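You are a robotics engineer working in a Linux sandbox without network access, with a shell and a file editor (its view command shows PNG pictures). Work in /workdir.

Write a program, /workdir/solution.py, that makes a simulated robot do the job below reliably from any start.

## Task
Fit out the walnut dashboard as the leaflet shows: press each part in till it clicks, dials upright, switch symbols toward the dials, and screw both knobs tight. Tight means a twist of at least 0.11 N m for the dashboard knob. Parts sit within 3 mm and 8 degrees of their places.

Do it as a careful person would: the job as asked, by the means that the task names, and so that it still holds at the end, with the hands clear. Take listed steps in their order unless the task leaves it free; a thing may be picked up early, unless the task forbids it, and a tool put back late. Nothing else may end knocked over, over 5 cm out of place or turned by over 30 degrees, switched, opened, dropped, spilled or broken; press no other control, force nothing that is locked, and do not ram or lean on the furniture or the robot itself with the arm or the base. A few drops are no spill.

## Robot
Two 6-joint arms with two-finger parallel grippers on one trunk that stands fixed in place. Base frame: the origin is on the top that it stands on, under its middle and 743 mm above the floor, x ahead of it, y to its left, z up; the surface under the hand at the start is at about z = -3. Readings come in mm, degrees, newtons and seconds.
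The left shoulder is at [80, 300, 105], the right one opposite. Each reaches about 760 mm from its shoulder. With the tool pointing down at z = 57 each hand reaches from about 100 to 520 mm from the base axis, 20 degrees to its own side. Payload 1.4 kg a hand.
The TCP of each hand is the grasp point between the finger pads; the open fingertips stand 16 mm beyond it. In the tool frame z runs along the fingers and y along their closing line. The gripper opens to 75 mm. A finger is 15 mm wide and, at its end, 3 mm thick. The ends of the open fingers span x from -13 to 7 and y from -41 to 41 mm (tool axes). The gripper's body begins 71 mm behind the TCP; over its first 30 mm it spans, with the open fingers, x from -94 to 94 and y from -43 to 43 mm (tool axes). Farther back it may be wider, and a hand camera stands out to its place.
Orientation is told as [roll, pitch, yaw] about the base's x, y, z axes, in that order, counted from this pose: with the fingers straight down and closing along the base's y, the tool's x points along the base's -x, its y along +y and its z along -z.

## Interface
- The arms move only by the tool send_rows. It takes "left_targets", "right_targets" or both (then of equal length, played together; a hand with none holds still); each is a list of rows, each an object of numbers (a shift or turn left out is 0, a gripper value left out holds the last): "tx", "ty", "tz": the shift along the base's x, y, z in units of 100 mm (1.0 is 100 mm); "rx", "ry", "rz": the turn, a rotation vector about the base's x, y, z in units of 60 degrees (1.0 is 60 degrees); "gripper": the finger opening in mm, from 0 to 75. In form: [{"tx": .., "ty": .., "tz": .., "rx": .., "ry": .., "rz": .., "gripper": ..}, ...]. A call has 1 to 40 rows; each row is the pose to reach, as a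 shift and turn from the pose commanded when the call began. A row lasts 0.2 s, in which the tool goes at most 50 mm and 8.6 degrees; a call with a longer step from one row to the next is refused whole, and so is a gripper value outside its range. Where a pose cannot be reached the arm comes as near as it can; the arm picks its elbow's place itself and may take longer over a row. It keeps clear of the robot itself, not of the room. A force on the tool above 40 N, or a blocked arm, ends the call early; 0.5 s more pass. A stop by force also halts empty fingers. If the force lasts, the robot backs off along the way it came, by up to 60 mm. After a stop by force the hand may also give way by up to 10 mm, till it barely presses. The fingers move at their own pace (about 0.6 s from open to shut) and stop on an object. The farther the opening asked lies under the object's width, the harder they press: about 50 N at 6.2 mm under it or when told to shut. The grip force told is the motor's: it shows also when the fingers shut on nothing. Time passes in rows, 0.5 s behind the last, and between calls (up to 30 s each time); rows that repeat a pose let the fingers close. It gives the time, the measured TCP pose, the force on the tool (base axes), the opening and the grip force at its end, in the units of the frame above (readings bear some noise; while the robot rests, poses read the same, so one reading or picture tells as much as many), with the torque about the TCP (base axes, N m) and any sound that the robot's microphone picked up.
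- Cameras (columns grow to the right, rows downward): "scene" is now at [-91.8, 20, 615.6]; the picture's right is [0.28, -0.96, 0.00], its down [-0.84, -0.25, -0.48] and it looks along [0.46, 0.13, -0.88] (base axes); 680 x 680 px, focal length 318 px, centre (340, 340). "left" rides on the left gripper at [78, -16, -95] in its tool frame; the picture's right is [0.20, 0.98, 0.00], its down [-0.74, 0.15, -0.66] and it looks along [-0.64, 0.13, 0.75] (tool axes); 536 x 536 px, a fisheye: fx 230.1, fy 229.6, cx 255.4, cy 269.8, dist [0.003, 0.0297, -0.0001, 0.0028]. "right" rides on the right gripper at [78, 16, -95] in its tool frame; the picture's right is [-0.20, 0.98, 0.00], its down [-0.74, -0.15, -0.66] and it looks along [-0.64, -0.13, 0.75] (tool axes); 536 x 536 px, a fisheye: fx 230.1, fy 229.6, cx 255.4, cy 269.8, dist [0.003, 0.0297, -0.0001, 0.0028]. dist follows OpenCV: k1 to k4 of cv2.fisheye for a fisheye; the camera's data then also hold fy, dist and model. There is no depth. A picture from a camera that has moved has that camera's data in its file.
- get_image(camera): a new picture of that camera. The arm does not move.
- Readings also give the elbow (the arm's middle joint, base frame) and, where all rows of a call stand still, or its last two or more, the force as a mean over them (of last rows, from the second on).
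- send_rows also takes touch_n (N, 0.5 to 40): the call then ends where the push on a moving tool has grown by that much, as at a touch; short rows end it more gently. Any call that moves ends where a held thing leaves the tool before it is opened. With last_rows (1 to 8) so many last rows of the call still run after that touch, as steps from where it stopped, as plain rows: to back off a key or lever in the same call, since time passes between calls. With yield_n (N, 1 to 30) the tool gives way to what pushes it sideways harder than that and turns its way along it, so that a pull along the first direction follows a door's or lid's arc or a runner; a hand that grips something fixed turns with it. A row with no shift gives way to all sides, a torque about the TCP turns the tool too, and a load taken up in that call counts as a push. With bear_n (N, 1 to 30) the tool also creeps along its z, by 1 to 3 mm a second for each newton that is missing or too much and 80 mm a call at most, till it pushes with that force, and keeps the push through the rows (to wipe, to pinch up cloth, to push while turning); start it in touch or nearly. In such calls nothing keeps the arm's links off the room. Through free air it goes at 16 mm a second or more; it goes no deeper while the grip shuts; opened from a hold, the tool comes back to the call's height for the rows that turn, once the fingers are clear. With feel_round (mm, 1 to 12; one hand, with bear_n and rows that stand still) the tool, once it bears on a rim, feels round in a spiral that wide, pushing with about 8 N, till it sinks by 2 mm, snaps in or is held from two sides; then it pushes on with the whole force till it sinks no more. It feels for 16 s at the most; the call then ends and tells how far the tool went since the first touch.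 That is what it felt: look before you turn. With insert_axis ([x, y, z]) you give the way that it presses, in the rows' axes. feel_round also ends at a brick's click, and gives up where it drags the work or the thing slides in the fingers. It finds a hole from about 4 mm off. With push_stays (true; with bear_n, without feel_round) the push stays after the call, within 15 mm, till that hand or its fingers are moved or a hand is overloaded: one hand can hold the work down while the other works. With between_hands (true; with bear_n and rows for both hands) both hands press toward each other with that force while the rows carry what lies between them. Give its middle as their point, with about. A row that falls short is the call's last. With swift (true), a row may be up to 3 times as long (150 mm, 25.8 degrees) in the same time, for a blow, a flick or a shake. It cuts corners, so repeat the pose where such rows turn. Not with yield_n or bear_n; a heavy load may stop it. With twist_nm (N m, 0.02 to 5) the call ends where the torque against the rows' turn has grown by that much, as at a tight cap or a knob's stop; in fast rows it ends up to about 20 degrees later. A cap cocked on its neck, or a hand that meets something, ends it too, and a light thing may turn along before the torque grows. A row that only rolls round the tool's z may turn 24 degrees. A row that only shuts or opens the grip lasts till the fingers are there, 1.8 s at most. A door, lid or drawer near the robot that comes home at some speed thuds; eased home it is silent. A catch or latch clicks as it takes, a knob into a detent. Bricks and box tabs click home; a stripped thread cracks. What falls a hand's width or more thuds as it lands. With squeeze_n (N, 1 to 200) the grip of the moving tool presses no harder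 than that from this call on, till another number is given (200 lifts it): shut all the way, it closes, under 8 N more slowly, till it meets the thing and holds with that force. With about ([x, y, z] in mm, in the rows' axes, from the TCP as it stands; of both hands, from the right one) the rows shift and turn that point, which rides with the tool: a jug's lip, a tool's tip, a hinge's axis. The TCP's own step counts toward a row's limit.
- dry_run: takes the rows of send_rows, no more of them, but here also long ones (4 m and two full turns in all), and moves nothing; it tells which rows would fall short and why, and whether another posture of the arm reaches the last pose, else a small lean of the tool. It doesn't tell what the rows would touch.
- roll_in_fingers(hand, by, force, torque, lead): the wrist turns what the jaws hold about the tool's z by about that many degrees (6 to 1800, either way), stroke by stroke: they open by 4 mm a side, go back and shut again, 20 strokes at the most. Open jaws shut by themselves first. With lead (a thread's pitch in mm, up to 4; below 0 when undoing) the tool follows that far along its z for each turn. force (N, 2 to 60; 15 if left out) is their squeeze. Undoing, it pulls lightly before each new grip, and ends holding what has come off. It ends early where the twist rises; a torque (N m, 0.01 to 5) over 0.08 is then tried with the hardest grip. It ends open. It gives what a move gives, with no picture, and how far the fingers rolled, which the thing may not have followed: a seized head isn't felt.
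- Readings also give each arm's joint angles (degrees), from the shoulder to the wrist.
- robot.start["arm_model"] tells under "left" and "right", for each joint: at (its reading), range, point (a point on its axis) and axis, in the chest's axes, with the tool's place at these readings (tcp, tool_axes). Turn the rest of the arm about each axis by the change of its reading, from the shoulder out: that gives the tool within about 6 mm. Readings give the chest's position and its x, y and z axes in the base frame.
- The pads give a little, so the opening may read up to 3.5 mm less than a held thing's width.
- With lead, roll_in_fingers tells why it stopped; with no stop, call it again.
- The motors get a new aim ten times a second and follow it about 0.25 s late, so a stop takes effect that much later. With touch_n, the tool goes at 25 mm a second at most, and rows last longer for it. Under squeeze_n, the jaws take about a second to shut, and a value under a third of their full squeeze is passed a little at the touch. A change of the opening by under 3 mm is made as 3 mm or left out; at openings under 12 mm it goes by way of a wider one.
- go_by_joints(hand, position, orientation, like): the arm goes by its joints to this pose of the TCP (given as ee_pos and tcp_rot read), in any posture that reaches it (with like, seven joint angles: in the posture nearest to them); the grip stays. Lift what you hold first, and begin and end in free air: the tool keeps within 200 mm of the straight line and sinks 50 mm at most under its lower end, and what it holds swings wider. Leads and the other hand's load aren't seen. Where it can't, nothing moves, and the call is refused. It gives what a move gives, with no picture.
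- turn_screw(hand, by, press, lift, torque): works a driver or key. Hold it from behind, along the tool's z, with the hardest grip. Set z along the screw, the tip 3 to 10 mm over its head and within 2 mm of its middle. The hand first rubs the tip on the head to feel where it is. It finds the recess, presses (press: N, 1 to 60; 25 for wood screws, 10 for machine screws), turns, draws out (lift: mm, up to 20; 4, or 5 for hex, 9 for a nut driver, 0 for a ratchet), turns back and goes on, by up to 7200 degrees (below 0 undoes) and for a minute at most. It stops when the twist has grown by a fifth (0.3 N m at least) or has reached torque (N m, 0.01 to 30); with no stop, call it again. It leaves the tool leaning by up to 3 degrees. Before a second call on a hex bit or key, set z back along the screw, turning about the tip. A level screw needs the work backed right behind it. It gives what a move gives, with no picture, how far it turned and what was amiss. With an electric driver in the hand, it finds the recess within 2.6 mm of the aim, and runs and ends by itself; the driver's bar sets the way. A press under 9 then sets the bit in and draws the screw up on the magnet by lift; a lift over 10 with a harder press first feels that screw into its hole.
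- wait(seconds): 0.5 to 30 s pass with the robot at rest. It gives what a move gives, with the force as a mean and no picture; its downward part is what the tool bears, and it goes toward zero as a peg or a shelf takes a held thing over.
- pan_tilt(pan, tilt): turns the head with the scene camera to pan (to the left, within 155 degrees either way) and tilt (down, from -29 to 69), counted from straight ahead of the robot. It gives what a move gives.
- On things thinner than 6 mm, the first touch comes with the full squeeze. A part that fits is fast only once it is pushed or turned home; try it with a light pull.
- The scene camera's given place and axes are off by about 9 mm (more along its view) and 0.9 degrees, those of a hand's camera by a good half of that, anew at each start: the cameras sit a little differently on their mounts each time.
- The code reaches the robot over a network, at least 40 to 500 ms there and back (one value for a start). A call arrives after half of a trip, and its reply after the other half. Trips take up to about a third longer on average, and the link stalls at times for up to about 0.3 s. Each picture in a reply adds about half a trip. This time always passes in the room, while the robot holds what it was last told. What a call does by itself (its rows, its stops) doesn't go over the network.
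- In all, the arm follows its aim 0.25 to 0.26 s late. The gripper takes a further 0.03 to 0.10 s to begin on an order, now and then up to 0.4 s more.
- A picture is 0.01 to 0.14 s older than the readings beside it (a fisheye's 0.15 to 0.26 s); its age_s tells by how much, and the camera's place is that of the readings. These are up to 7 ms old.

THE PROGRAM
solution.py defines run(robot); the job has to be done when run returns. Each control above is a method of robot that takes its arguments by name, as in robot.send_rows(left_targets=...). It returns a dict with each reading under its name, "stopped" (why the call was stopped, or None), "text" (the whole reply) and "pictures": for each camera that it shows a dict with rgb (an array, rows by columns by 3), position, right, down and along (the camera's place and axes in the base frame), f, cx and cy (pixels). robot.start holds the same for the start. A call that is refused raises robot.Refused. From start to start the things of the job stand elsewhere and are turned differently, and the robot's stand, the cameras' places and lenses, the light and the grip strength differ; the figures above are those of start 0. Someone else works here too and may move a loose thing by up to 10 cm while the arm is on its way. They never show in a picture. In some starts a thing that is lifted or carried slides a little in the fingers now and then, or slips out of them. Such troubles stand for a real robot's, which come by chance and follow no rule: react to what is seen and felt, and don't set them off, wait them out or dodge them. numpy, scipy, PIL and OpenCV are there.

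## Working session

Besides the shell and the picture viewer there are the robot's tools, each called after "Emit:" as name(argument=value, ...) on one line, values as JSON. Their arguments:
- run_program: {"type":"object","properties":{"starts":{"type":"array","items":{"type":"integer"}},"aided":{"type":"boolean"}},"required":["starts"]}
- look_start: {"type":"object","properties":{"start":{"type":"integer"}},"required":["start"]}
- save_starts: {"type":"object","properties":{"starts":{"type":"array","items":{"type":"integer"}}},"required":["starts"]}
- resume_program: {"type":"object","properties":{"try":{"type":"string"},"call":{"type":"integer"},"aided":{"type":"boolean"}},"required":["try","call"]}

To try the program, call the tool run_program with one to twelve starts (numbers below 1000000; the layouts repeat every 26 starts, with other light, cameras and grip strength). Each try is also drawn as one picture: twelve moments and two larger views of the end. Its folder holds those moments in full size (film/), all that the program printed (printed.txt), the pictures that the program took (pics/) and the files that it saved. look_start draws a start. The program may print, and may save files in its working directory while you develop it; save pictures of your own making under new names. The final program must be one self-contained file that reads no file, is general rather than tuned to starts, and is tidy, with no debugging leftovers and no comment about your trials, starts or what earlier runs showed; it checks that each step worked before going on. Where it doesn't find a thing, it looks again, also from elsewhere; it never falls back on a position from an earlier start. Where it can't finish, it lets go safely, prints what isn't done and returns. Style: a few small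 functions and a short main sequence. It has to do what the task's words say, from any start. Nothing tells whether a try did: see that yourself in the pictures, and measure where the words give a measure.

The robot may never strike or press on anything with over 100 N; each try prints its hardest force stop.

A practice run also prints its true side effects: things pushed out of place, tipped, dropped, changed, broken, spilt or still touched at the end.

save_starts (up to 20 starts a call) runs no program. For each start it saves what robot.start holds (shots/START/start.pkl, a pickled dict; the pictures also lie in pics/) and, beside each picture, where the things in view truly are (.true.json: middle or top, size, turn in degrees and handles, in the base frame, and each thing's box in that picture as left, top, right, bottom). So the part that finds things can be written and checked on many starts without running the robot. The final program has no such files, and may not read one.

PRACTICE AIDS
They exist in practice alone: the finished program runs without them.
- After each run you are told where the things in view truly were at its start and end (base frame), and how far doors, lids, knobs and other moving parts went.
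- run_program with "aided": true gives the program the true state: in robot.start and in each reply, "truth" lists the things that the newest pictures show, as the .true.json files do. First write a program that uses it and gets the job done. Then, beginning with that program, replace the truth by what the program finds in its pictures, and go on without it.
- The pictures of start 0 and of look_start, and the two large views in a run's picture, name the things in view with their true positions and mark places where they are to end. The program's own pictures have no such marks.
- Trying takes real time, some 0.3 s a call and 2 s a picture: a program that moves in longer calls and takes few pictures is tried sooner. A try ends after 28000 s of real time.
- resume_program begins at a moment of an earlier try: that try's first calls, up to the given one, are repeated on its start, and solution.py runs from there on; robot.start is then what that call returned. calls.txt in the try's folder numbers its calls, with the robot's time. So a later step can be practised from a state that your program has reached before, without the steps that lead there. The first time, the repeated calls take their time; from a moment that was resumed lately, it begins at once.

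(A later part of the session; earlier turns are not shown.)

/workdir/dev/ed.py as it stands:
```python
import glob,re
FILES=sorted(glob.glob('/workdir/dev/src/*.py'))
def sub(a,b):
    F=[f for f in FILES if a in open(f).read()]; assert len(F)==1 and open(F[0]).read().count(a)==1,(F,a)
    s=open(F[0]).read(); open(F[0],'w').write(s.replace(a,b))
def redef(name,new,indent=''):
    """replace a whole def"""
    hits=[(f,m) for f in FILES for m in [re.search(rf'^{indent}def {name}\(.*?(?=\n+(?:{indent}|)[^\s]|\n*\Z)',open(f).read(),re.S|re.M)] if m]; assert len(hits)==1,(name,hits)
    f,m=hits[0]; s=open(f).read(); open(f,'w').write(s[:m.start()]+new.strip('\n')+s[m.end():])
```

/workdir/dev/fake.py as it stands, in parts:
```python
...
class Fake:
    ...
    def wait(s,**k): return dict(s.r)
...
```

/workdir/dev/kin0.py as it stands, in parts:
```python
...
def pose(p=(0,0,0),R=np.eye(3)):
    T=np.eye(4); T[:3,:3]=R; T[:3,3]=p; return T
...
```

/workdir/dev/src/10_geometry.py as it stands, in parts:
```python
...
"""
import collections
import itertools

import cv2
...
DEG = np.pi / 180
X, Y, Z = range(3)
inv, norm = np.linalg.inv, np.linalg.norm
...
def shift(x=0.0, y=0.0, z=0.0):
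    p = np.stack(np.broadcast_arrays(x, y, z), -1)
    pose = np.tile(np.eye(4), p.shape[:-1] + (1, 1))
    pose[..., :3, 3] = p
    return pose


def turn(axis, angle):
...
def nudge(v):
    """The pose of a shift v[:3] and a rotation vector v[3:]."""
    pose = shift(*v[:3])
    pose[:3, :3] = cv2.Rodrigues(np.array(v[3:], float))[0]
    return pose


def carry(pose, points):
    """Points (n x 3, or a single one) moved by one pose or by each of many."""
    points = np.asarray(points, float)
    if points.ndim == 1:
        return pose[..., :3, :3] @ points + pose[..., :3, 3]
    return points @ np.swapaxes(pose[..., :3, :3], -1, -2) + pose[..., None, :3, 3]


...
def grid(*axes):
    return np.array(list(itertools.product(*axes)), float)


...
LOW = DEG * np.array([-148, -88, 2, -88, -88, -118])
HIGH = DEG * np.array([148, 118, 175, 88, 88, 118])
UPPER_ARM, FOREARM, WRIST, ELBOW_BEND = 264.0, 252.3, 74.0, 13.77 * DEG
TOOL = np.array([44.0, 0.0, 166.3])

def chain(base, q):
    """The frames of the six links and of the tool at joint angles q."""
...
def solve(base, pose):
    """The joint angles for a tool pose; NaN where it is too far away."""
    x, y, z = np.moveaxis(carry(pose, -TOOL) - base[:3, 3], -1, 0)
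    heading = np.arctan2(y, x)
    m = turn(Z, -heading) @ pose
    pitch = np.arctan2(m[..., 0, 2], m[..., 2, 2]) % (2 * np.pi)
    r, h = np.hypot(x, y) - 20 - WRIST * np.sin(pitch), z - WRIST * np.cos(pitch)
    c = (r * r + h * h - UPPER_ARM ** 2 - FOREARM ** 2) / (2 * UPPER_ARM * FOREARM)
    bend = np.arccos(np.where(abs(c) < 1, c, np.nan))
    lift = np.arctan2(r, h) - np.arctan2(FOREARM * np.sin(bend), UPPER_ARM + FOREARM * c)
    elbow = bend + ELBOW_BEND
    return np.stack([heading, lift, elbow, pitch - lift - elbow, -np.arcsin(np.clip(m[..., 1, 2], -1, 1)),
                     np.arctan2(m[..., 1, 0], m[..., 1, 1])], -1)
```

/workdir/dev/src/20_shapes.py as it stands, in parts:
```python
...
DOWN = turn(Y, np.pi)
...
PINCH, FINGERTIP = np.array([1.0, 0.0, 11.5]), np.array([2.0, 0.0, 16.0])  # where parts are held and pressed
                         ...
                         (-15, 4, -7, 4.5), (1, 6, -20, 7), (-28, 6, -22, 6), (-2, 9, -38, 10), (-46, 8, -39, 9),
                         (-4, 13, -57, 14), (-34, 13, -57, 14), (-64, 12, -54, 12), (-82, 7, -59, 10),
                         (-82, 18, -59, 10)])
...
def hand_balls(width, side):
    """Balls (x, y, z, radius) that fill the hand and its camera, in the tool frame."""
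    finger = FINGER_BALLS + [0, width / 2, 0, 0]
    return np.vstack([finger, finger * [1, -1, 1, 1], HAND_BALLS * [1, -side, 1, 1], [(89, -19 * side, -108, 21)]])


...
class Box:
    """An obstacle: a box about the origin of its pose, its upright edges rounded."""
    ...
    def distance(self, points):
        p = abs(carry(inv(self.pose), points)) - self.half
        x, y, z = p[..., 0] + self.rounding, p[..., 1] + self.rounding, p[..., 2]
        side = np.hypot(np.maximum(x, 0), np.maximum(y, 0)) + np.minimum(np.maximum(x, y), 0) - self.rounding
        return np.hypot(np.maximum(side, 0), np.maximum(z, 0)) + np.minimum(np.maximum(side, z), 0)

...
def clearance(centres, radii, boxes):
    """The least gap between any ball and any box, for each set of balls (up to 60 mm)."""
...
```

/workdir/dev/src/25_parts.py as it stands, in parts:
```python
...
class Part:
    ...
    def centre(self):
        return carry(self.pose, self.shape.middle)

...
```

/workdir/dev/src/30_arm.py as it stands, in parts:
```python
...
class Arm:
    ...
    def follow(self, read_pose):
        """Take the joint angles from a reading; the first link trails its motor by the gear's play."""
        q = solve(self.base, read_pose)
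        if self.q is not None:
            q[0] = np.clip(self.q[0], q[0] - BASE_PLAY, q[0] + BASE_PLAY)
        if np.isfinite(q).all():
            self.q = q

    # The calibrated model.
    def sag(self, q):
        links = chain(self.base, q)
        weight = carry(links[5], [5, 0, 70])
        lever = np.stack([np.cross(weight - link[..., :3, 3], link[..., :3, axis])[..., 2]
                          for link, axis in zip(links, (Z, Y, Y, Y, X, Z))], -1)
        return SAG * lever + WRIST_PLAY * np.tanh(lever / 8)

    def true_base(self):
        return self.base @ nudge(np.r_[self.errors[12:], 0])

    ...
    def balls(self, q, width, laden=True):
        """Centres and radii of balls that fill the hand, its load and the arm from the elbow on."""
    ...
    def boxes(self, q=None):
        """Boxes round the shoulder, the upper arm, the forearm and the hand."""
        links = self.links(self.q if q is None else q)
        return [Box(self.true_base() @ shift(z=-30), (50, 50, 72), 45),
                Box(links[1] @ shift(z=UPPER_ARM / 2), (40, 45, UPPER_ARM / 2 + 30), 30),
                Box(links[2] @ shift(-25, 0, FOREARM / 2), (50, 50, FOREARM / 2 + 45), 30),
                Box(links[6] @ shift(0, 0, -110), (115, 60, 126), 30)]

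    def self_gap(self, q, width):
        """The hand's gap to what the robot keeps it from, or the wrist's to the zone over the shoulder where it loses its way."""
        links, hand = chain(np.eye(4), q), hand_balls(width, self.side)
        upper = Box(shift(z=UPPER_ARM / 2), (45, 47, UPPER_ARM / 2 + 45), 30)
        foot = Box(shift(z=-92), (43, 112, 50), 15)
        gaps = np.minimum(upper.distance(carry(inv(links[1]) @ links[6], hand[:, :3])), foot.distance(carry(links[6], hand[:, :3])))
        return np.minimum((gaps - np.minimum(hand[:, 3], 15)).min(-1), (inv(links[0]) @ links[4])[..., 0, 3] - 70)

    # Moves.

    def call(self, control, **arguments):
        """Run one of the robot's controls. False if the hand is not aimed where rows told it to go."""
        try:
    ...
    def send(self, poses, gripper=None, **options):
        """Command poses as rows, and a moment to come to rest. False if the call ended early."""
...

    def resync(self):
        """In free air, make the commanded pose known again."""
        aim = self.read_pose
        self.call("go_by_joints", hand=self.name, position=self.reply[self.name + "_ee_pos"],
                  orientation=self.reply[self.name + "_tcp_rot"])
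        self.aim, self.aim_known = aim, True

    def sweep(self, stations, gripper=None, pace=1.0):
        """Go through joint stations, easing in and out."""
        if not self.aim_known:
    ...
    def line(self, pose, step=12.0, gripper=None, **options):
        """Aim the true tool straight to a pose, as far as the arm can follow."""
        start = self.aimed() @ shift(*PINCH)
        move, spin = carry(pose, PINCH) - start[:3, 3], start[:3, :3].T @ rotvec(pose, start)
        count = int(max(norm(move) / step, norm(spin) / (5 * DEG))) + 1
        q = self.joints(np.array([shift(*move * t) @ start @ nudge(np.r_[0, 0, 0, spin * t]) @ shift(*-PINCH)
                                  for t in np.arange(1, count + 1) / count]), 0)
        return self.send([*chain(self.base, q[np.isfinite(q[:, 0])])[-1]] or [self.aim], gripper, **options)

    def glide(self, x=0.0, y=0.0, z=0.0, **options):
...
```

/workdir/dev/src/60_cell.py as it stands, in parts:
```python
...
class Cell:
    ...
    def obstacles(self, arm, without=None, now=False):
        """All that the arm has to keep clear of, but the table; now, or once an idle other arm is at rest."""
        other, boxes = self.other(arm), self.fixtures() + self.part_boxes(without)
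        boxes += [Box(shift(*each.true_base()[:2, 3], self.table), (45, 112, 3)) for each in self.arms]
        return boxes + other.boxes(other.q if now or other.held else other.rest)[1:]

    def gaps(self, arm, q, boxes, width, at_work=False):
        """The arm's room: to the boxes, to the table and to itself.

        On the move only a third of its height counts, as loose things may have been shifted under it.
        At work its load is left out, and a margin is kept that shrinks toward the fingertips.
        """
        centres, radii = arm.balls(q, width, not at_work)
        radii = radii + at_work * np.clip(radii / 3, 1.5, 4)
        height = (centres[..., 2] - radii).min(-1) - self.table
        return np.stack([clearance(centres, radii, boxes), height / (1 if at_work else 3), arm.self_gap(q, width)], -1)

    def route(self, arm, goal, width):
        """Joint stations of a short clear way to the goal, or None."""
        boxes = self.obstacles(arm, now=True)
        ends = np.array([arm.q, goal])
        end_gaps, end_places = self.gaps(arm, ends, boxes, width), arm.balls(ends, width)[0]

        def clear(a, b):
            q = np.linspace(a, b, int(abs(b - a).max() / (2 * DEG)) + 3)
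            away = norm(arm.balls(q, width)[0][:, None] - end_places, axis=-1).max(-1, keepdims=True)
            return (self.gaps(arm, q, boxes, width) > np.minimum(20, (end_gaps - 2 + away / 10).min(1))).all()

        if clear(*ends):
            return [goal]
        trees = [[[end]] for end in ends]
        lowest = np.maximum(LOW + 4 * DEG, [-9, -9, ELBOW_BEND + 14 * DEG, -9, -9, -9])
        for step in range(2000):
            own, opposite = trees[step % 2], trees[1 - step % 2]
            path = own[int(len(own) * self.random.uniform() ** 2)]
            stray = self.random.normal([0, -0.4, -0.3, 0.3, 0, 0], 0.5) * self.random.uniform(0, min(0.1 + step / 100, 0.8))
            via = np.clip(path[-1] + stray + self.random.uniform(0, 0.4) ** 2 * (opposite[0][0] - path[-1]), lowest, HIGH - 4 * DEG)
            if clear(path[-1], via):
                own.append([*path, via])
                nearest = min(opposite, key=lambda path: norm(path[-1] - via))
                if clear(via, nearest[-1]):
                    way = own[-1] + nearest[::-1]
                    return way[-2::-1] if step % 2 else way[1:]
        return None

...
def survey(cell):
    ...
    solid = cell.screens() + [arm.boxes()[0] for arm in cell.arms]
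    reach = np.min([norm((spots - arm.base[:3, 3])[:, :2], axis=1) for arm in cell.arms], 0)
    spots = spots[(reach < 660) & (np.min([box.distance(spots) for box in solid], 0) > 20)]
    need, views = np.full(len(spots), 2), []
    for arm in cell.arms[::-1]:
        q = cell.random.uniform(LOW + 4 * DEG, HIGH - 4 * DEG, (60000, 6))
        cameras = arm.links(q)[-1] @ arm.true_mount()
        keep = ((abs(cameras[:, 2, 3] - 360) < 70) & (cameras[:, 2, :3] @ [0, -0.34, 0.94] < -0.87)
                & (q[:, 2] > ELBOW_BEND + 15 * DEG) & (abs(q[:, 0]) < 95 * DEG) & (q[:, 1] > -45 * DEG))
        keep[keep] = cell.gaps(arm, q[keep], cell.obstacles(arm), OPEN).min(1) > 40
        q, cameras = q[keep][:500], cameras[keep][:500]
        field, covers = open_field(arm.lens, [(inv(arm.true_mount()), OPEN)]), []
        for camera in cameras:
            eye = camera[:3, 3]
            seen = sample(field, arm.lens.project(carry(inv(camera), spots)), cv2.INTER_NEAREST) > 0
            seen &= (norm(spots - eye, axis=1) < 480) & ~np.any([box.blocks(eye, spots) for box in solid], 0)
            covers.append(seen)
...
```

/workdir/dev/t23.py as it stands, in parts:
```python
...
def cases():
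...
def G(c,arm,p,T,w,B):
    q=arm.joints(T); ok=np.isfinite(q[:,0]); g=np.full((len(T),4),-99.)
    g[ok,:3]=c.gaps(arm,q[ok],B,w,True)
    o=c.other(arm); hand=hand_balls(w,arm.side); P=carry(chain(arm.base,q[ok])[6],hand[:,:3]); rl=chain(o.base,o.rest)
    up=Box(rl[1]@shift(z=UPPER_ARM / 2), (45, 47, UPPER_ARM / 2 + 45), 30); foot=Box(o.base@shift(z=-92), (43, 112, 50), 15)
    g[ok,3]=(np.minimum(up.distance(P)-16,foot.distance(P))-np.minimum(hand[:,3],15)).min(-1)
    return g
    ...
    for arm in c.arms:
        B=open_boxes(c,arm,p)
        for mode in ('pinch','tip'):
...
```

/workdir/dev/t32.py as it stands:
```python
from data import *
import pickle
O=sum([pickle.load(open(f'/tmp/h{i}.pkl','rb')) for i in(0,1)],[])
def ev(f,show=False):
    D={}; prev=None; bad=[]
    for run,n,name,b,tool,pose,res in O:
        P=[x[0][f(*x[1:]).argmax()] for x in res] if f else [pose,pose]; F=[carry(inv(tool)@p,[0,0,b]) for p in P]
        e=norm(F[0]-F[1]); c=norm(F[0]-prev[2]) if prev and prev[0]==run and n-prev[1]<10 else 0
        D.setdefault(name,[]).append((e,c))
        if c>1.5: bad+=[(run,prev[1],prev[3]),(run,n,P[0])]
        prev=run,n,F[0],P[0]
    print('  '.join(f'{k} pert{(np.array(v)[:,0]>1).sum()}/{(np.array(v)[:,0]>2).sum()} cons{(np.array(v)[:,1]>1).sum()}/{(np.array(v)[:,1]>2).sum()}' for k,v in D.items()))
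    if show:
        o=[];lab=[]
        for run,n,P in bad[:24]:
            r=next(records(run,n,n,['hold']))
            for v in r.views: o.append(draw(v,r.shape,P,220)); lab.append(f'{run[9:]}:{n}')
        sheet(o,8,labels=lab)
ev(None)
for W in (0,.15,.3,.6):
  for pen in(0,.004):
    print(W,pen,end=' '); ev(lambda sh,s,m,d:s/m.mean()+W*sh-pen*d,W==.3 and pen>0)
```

View /workdir/v/a.png

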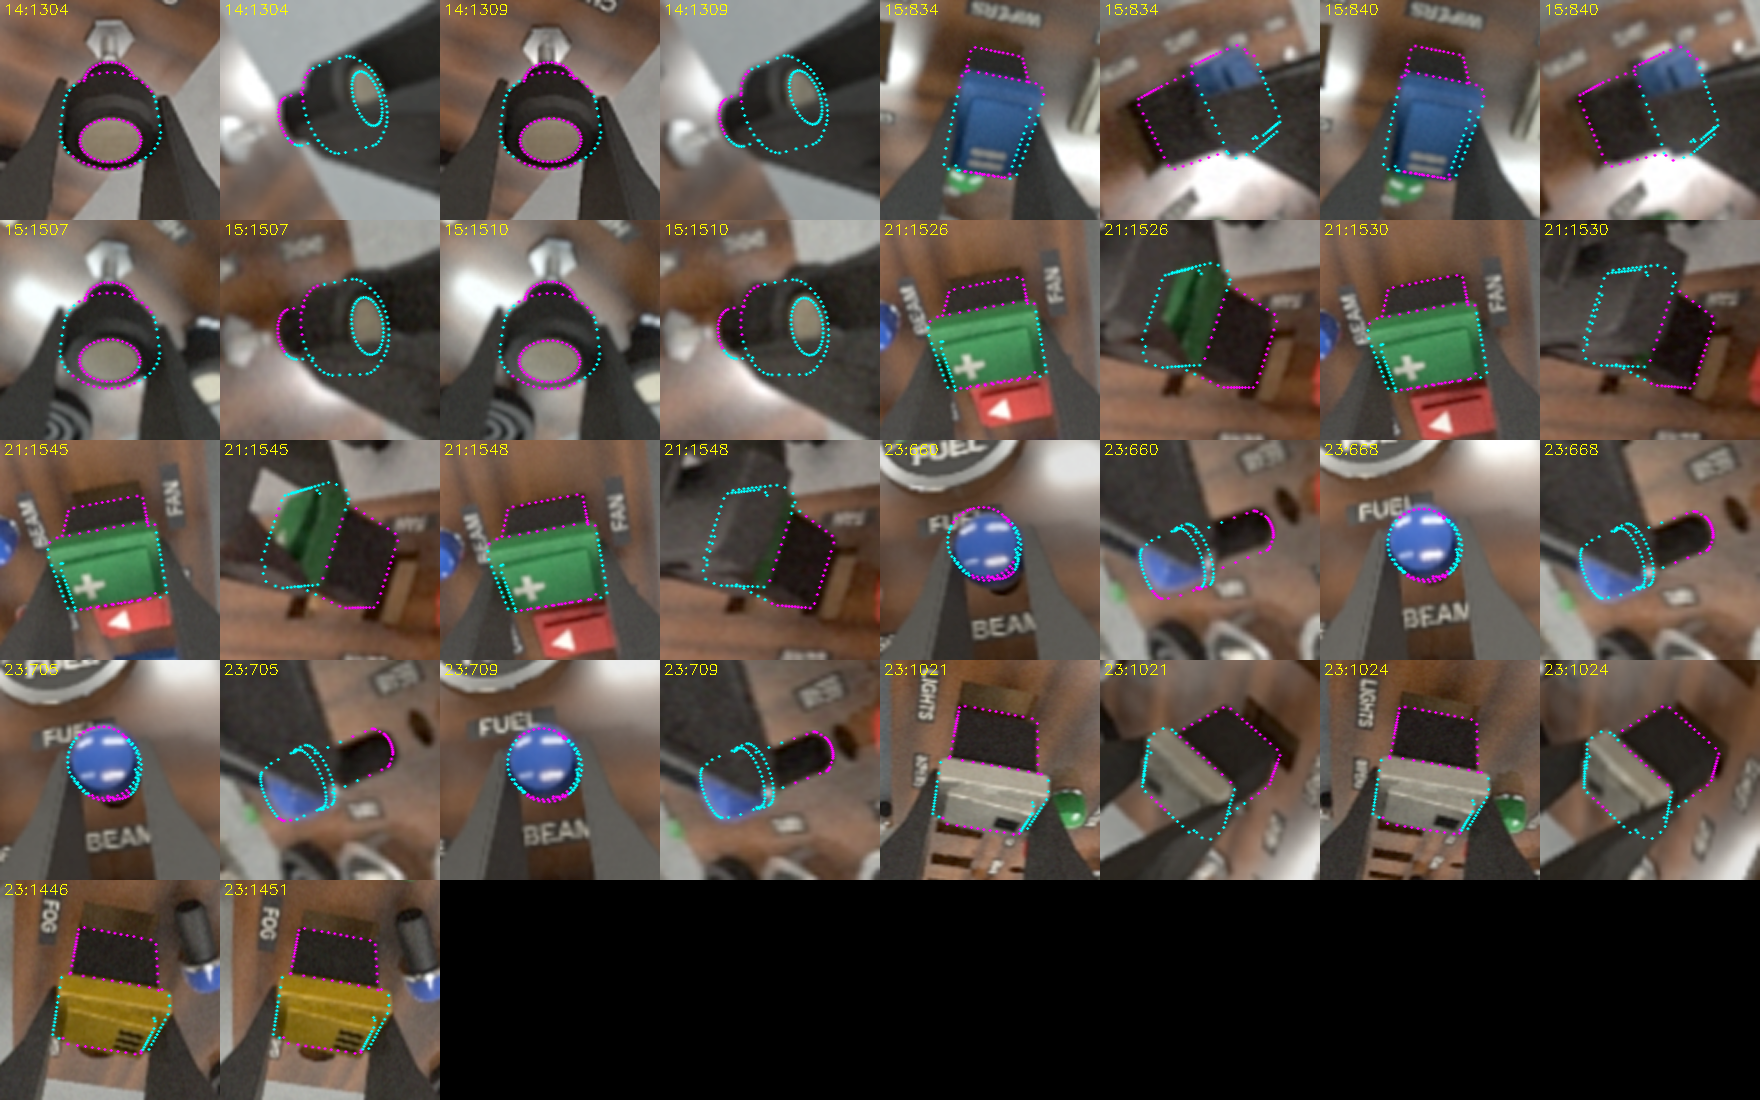

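```bash
cd /workdir/dev; sed -i '/^for W in/,$d' t32.py; cat >> t32.py <<'E'
for W in (.4,.7,1):
  for pen in(0,.015,.03,.05):
    print(W,pen,end=' '); ev(lambda sh,s,m,d:s/m.mean()+W*sh-pen*(np.arange(6)>0))
E
python t32.py 2>&1 | tail -13
```

```text
lamp pert0/0 cons8/2  switch pert0/0 cons11/6  lighter pert0/0 cons0/0  knob pert0/0 cons2/0
0.4 0 lamp pert11/1 cons6/2  switch pert12/3 cons14/2  lighter pert1/0 cons0/0  knob pert13/0 cons6/4
0.4 0.015 lamp pert8/1 cons7/2  switch pert12/3 cons12/4  lighter pert0/0 cons1/0  knob pert7/1 cons5/1
0.4 0.03 lamp pert9/0 cons6/2  switch pert14/4 cons10/3  lighter pert0/0 cons0/0  knob pert8/2 cons2/1
0.4 0.05 lamp pert10/0 cons6/2  switch pert16/4 cons11/2  lighter pert1/0 cons0/0  knob pert10/3 cons0/0
0.7 0 lamp pert7/2 cons2/1  switch pert14/5 cons15/4  lighter pert0/0 cons1/0  knob pert14/0 cons6/4
0.7 0.015 lamp pert7/1 cons3/1  switch pert14/5 cons13/5  lighter pert0/0 cons1/0  knob pert8/2 cons6/1
0.7 0.03 lamp pert7/1 cons4/1  switch pert13/3 cons10/4  lighter pert0/0 cons0/0  knob pert7/1 cons1/1
0.7 0.05 lamp pert7/1 cons5/1  switch pert15/4 cons9/3  lighter pert1/0 cons0/0  knob pert9/2 cons0/0
1 0 lamp pert6/2 cons2/1  switch pert14/5 cons13/4  lighter pert0/0 cons2/0  knob pert14/1 cons5/2
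1 0.015 lamp pert7/1 cons3/1  switch pert13/5 cons12/4  lighter pert0/0 cons1/0  knob pert9/2 cons6/2
1 0.03 lamp pert8/1 cons3/1  switch pert14/4 cons12/5  lighter pert0/0 cons0/0  knob pert7/1 cons1/0
1 0.05 lamp pert7/1 cons5/1  switch pert11/4 cons10/4  lighter pert0/0 cons0/0  knob pert6/1 cons0/0
```

```bash
cd /workdir/dev; python - <<'E'
from ed import *
# --- arm
sub('"""The joint angles for a tool pose; NaN where it is too far away."""','"""The joint angles for a tool pose; where it is too far away, the arm stays a little short of straight."""')
sub('''    c = (r * r + h * h - UPPER_ARM ** 2 - FOREARM ** 2) / (2 * UPPER_ARM * FOREARM)
    bend = np.arccos(np.where(abs(c) < 1, c, np.nan))
''','''    c = np.clip((r * r + h * h - UPPER_ARM ** 2 - FOREARM ** 2) / (2 * UPPER_ARM * FOREARM), -1, np.cos(9 * DEG))
    bend = np.arccos(c)
''')
sub('TOOL = np.array','STRETCHED = ELBOW_BEND + 12 * DEG  # the straightest elbow that is planned with\nTOOL = np.array')
sub('''        if np.isfinite(q).all():
            self.q = q
''','''        self.q = q
''')
redef('joints','''
    def angles(self, pose):
        """The angles to command for a true tool pose."""
        q = solve(np.eye(4), inv(self.true_base()) @ pose) - self.errors[:6]
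        return q - self.sag(q)

    def joints(self, pose, spare=2 * DEG):
        """The same, but NaN where the arm cannot take the pose."""
        q = self.angles(pose)
        fits = ((q > LOW + spare) & (q < HIGH - spare)).all(-1) & (q[..., 2] > STRETCHED + spare)
        return np.where(fits[..., None], q, np.nan)
''','    ')
sub('''        q = self.joints(np.array([shift(*move * t) @ start @ nudge(np.r_[0, 0, 0, spin * t]) @ shift(*-PINCH)
                                  for t in np.arange(1, count + 1) / count]), 0)
        return self.send([*chain(self.base, q[np.isfinite(q[:, 0])])[-1]] or [self.aim], gripper, **options)
''','''        q = self.angles(np.array([shift(*move * t) @ start @ nudge(np.r_[0, 0, 0, spin * t]) @ shift(*-PINCH)
                                  for t in np.arange(1, count + 1) / count]))
        return self.send(chain(self.base, np.clip(q, LOW, HIGH))[-1], gripper, **options)
''')
sub('(50, 50, 72), 45)','(42, 42, 72), 42)')
redef('self_gap','''
    def self_gap(self, q, width):
        """The hand's gap to what the robot keeps it from, or the wrist's to the zone over the shoulder where it loses its way."""
        links, hand = chain(self.base, q), hand_balls(width, self.side)
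        opposite = shift(y=-2 * self.base[1, 3]) @ self.base
        upper = Box(shift(z=UPPER_ARM / 2), (42, 42, UPPER_ARM / 2 + 45), 30)
        guards = [Box(base @ shift(z=-92), (40, 110, 50), 15) for base in (self.base, opposite)] + [Box(opposite, (68, 68, 75), 50)]
        radii = np.minimum(hand[:, 3], 15)
        gaps = [(upper.distance(carry(inv(each[1]) @ each[6], hand[:, :3])) - radii).min(-1) + slack
                for each, slack in ((links, 0), (self.links(q), 4))]
        return np.min([*gaps, clearance(carry(links[6], hand[:, :3]), radii, guards), (inv(links[0]) @ links[4])[..., 0, 3] - 70], 0)
''','    ')
redef('resync','''
    def resync(self):
        """In free air, make the commanded pose known again. The robot refuses this close to itself; then it has to wait."""
        aim = self.read_pose
        with contextlib.suppress(Setback):
            self.call("go_by_joints", hand=self.name, position=self.reply[self.name + "_ee_pos"],
                      orientation=self.reply[self.name + "_tcp_rot"])
            self.aim, self.aim_known = aim, True
''','    ')
sub('import collections\n','import collections\nimport contextlib\n')
sub('(-4, 13, -57, 14), (-34, 13, -57, 14), (-64, 12, -54, 12)','(-4, 11, -57, 13), (-34, 11, -57, 13), (-64, 11, -54, 12)')
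sub("[-9, -9, ELBOW_BEND + 14 * DEG, -9, -9, -9]","[-9, -9, STRETCHED + 4 * DEG, -9, -9, -9]")
sub("(q[:, 2] > ELBOW_BEND + 15 * DEG)","(q[:, 2] > STRETCHED + 4 * DEG)")
E
sed -i 's/B=open_boxes(c,arm,p)/B=c.obstacles(arm,p)/; s/    g\[ok,3\]=.*/    g[ok,3]=99/' t23.py; python t23.py 2>&1 | sed 's/np.int64//g' | grep right | tail -20
```

```text
016_start16 yellow switch right pinch [(138), (66), (28), (8), (0)] [ 7.  7.  8. 99.] w 48.0 spin,pitch,roll [93. 24. 10.] z [-0.15 -0.42 -0.9 ] [ 55.  -1. 140.  68.   9. -35.]
016_start16 yellow switch right tip [(1151), (832), (554), (301), (133)] [18.  8. 19. 99.] w 0.0 spin,pitch,roll [329. -33. -30.] z [ 0.15 -0.67 -0.72] [ 58.  -3. 141.  78.  31. 107.]
016_start17 red switch right pinch [(0), (0), (0), (0), (0)] [-14.   8. -13.  99.] w 52.0 spin,pitch,roll [341. -10.  -5.] z [ 0.14 -0.15 -0.98] [  4. -36. 152.  60.   8.  26.]
016_start17 red switch right tip [(13), (0), (0), (0), (0)] [-4.  9. -4. 99.] w 0.0 spin,pitch,roll [122.  14.  18.] z [-0.13 -0.35 -0.93] [ 44. -14. 149.  69.   8. -71.]
8 blue lamp right pinch [(0), (0), (0), (0), (0)] [-6.  1. -8. 99.] w 36.0 spin,pitch,roll [ 86.  37. -11.] z [ 0.14 -0.61 -0.78] [ 60.  -2. 151.  61.  25. -23.]
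8 blue lamp right tip [(5), (0), (0), (0), (0)] [-5.  6. -5. 99.] w 0.0 spin,pitch,roll [118.  15.  16.] z [-0.13 -0.34 -0.93] [ 42. -17. 150.  67.  10. -73.]
8 blue switch right pinch [(156), (57), (13), (1), (0)] [ 4.  1.  5. 99.] w 56.0 spin,pitch,roll [349. -27.  21.] z [ 0.49  0.27 -0.83] [-70. -22. 147.  61. -32. -66.]
8 blue switch right tip [(1536), (1005), (656), (309), (112)] [12.  9. 12. 99.] w 0.0 spin,pitch,roll [263.   8.  16.] z [ 0.3   0.1  -0.95] [-75. -22. 149.  54. -17.  22.]
```

```bash
cd /workdir/dev; cat > t33.py <<'E'
from t23 import *
rng=np.random.default_rng(0)
def parts_of(c,arm,q,w,B):
    links,hand=chain(arm.base,q),hand_balls(w,arm.side); r=np.minimum(hand[:,3],15); upper = Box(shift(z=UPPER_ARM / 2), (42, 42, UPPER_ARM / 2 + 45), 30)
    o=[]
    for n,g in (('upR',upper.distance(carry(inv(links[1])@links[6],hand[:,:3]))-r),('upT',upper.distance(carry(inv(arm.links(q)[1])@arm.links(q)[6],hand[:,:3]))-r+4),('foot',Box(arm.base @ shift(z=-92), (40, 110, 50), 15).distance(carry(links[6],hand[:,:3]))-r)): o.append(f'{n} {g.min():.0f}{hand[g.argmin(),:3].astype(int).tolist()}')
    C,R=arm.balls(q,w,False); G=np.array([b.distance(C)-R for b in B]); i,j=np.unravel_index(G.argmin(),G.shape)
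    return ' '.join(o)+f' box{i} {G.min():.0f}{hand[j,:3].astype(int).tolist() if j<len(hand) else j} wrist {(inv(links[0]) @ links[4])[0, 3] - 70:.0f}'
for run,c,p in list(cases())[1:3]:
    arm=c.arms[1]; B=c.obstacles(arm,p); print(run,p.centre(),carry(inv(c.panel),p.centre()),arm.errors[:6]/DEG,arm.errors[12:15])
    for dx,dy in grid((0,-8),(-30,0,30)):
        mu=None; X=rng.uniform([0,-50,-50],[360,50,50],(6000,3))
        for it in range(4):
            spin,pitch,roll=X.T*DEG; T=shift(*p.centre()+[dx,dy,0])@turn(Z,spin)@turn(Y,pitch)@turn(0,roll)@DOWN@shift(*-FINGERTIP)
            g=G(c,arm,p,T,0,B); m=g[:,[0,2]].min(1); i=np.argsort(-m)[:20]; best=X[i[0]]; X=np.repeat(X[i],50,0)+rng.normal(0,8/2**it,(1000,3))
        q=arm.joints(T[i[0]]); print(dx,dy,m.max().round(1),best.round(),(q/DEG).round(),parts_of(c,arm,q,0,B))
E
python t33.py 2>&1 | tail -20
```

```text
016_start17 [ 153.04 -302.81    6.99] [ 103.52 -119.79  -60.36] [ 0.45 -0.61 -0.1  -2.    1.51 -2.68] [-7.56 -0.47  0.82]
0.0 -30.0 -1.3 [247.  15.  -4.] [-58. -19. 149.  64. -11.  57.] upR -1[-4, -31, -77] upT 4[-4, -31, -77] foot -0[-84, -31, -77] box0 3[-4, 11, -57] wrist 71
0.0 0.0 -2.6 [95. 37. -3.] [ 61.   2. 149.  63.  21. -26.] upR -3[-4, 31, -77] upT 7[-4, 31, -77] foot -2[-44, 31, -77] box0 246 wrist 91
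0.0 30.0 3.8 [107.  23.   5.] [ 58.  -8. 147.  64.  11. -42.] upR 4[-4, 31, -77] upT 14[-4, 31, -77] foot 5[-44, 31, -77] box0 8[-4, -31, -77] wrist 91
-8.0 -30.0 -0.5 [ 70. -31.   9.] [ -43.  -19.  147.   76.  -26. -116.] upR -0[-4, 31, -77] upT 7[-44, 31, -77] foot 22[-4, 31, -77] box0 4[-4, -11, -57] wrist 64
-8.0 0.0 -2.2 [280. -30. -13.] [ 22. -19. 147.  76.  24. 114.] upR -2[-4, -31, -77] upT 5[-4, -31, -77] foot 30[-4, -31, -77] box0 2[-4, 31, -77] wrist 64
-8.0 30.0 5.7 [342. -41. -36.] [ 65.   1. 144.  78.  35. 114.] upR 8[-4, -31, -77] upT 16[-4, -31, -77] foot 6[-4, -31, -77] box0 9[-46, 8, -39] wrist 92
8 [ 285.9  -245.74   65.53] [50. -5. -4.] [-0.15  0.45 -0.53  0.23 -0.38 -0.24] [ 2.67 -0.5  -2.33]
0.0 -30.0 -5.0 [61. -0. -0.] [ 15.  -3. 118.  66.   0. -46.] upR 94[89, 19, -108] upT 99[89, 19, -108] foot 162[89, 19, -108] box0 -3[4, 1, 14] wrist 184
0.0 0.0 -5.0 [23. -0. -0.] [ 15.   2. 113.  66.   0.  -8.] upR 60[89, 19, -108] upT 66[89, 19, -108] foot 143[89, 19, -108] box0 -3[4, 1, 14] wrist 205
0.0 30.0 -5.0 [358.  -0.  -0.] [ 17.   3. 112.  66.   0.  19.] upR 90[89, 19, -108] upT 94[89, 19, -108] foot 144[89, 19, -108] box0 -3[4, 1, 14] wrist 211
-8.0 -30.0 -5.0 [10.  0.  0.] [  7.  -1. 116.  66.   0.  -3.] upR 53[89, 19, -108] upT 58[89, 19, -108] foot 138[89, 19, -108] box0 -3[-2, -1, 14] wrist 193
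-8.0 0.0 -5.0 [0. 0. 0.] [ 12.   0. 115.  66.   0.  12.] upR 68[89, 19, -108] upT 73[89, 19, -108] foot 139[89, 19, -108] box0 -3[-2, -1, 14] wrist 197
-8.0 30.0 -5.0 [46.  0. -0.] [ 26.   1. 113.  66.   0. -21.] upR 64[89, 19, -108] upT 69[89, 19, -108] foot 147[89, 19, -108] box0 -3[-2, 1, 14] wrist 204
```

```bash
cd /workdir/dev; ls; ls src; wc -l src/*.py; cat build.sh; cat m7.py; cat ed.py
```

```text
L005_start11.pkl
L005_start5.pkl
L006_start11.pkl
L006_start5.pkl
S_007_start0.pkl
S_007_start10.pkl
S_007_start11.pkl
S_007_start5.pkl
S_011_start1.pkl
S_011_start12.pkl
S_011_start13.pkl
S_011_start2.pkl
S_011_start4.pkl
S_011_start6.pkl
S_011_start7.pkl
S_011_start8.pkl
S_011_start9.pkl
arm0.py
ba1.py
ba2.py
ba3.py
ba4.py
ba5.py
ba_005_start11.pkl
ba_005_start5.pkl
build.sh
cal0.py
cal1.py
cal2.py
calx.pkl
data.py
ed.py
exp1.py
exp2.py
fake.py
full.py
harness.py
jt.py
keep.npz
kin0.py
lab.pkl
leaf.py
lib.py
m1.py
m2.py
m3.py
m4.py
m5.py
m6.py
m7.py
m8.py
moved.py
o.py
o1
o2
path.py
pm.py
show.py
src
src_old1
src_old2
src_old3
summ.py
t0.py
t1.py
t10.py
t11.py
t12.py
t13.py
t14.py
t15.py
t16.py
t17.py
t18.py
t19.py
t2.py
t20.py
t21.py
t22.py
t23.py
t24.py
t25.py
t26.py
t27.py
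t28.py
t29.py
t3.py
t30.py
t31.py
t32.py
t33.py
t4.py
t5.py
t6.py
t6_011.txt
t7.py
t8.py
t9.py
tr_005_start11.pkl
tr_005_start5.pkl
truecam.pkl
u.py
10_geometry.py
20_shapes.py
25_parts.py
30_arm.py
40_view.py
50_finding.py
60_cell.py
70_planning.py
80_skills.py
90_main.py
   98 src/10_geometry.py
   72 src/20_shapes.py
  105 src/25_parts.py
  203 src/30_arm.py
  119 src/40_view.py
  193 src/50_finding.py
  243 src/60_cell.py
  114 src/70_planning.py
  252 src/80_skills.py
   72 src/90_main.py
 1471 total
#!/bin/bash
# build.sh main.py : dev build
cd /workdir/dev; cat src/*.py harness.py "$@" > ../solution.py; python -m py_compile ../solution.py && wc -l ../solution.py
real_run = run


def run(robot):
    robot = Spy(robot)
    try:
        real_run(robot)
    finally:
        dump((CELL[0] if CELL else None, robot.log), 'state.pkl')
        print('calls', robot.n, 'pictures', robot.pics, 'cpu', int(time.process_time()), 't', robot.log[-1][3].get('t'))
import glob,re
FILES=sorted(glob.glob('/workdir/dev/src/*.py'))
def sub(a,b):
    F=[f for f in FILES if a in open(f).read()]; assert len(F)==1 and open(F[0]).read().count(a)==1,(F,a)
    s=open(F[0]).read(); open(F[0],'w').write(s.replace(a,b))
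def redef(name,new,indent=''):
    """replace a whole def"""
    hits=[(f,m) for f in FILES for m in [re.search(rf'^{indent}def {name}\(.*?(?=\n+(?:{indent}|)[^\s]|\n*\Z)',open(f).read(),re.S|re.M)] if m]; assert len(hits)==1,(name,hits)
    f,m=hits[0]; s=open(f).read(); open(f,'w').write(s[:m.start()]+new.strip('\n')+s[m.end():])
```

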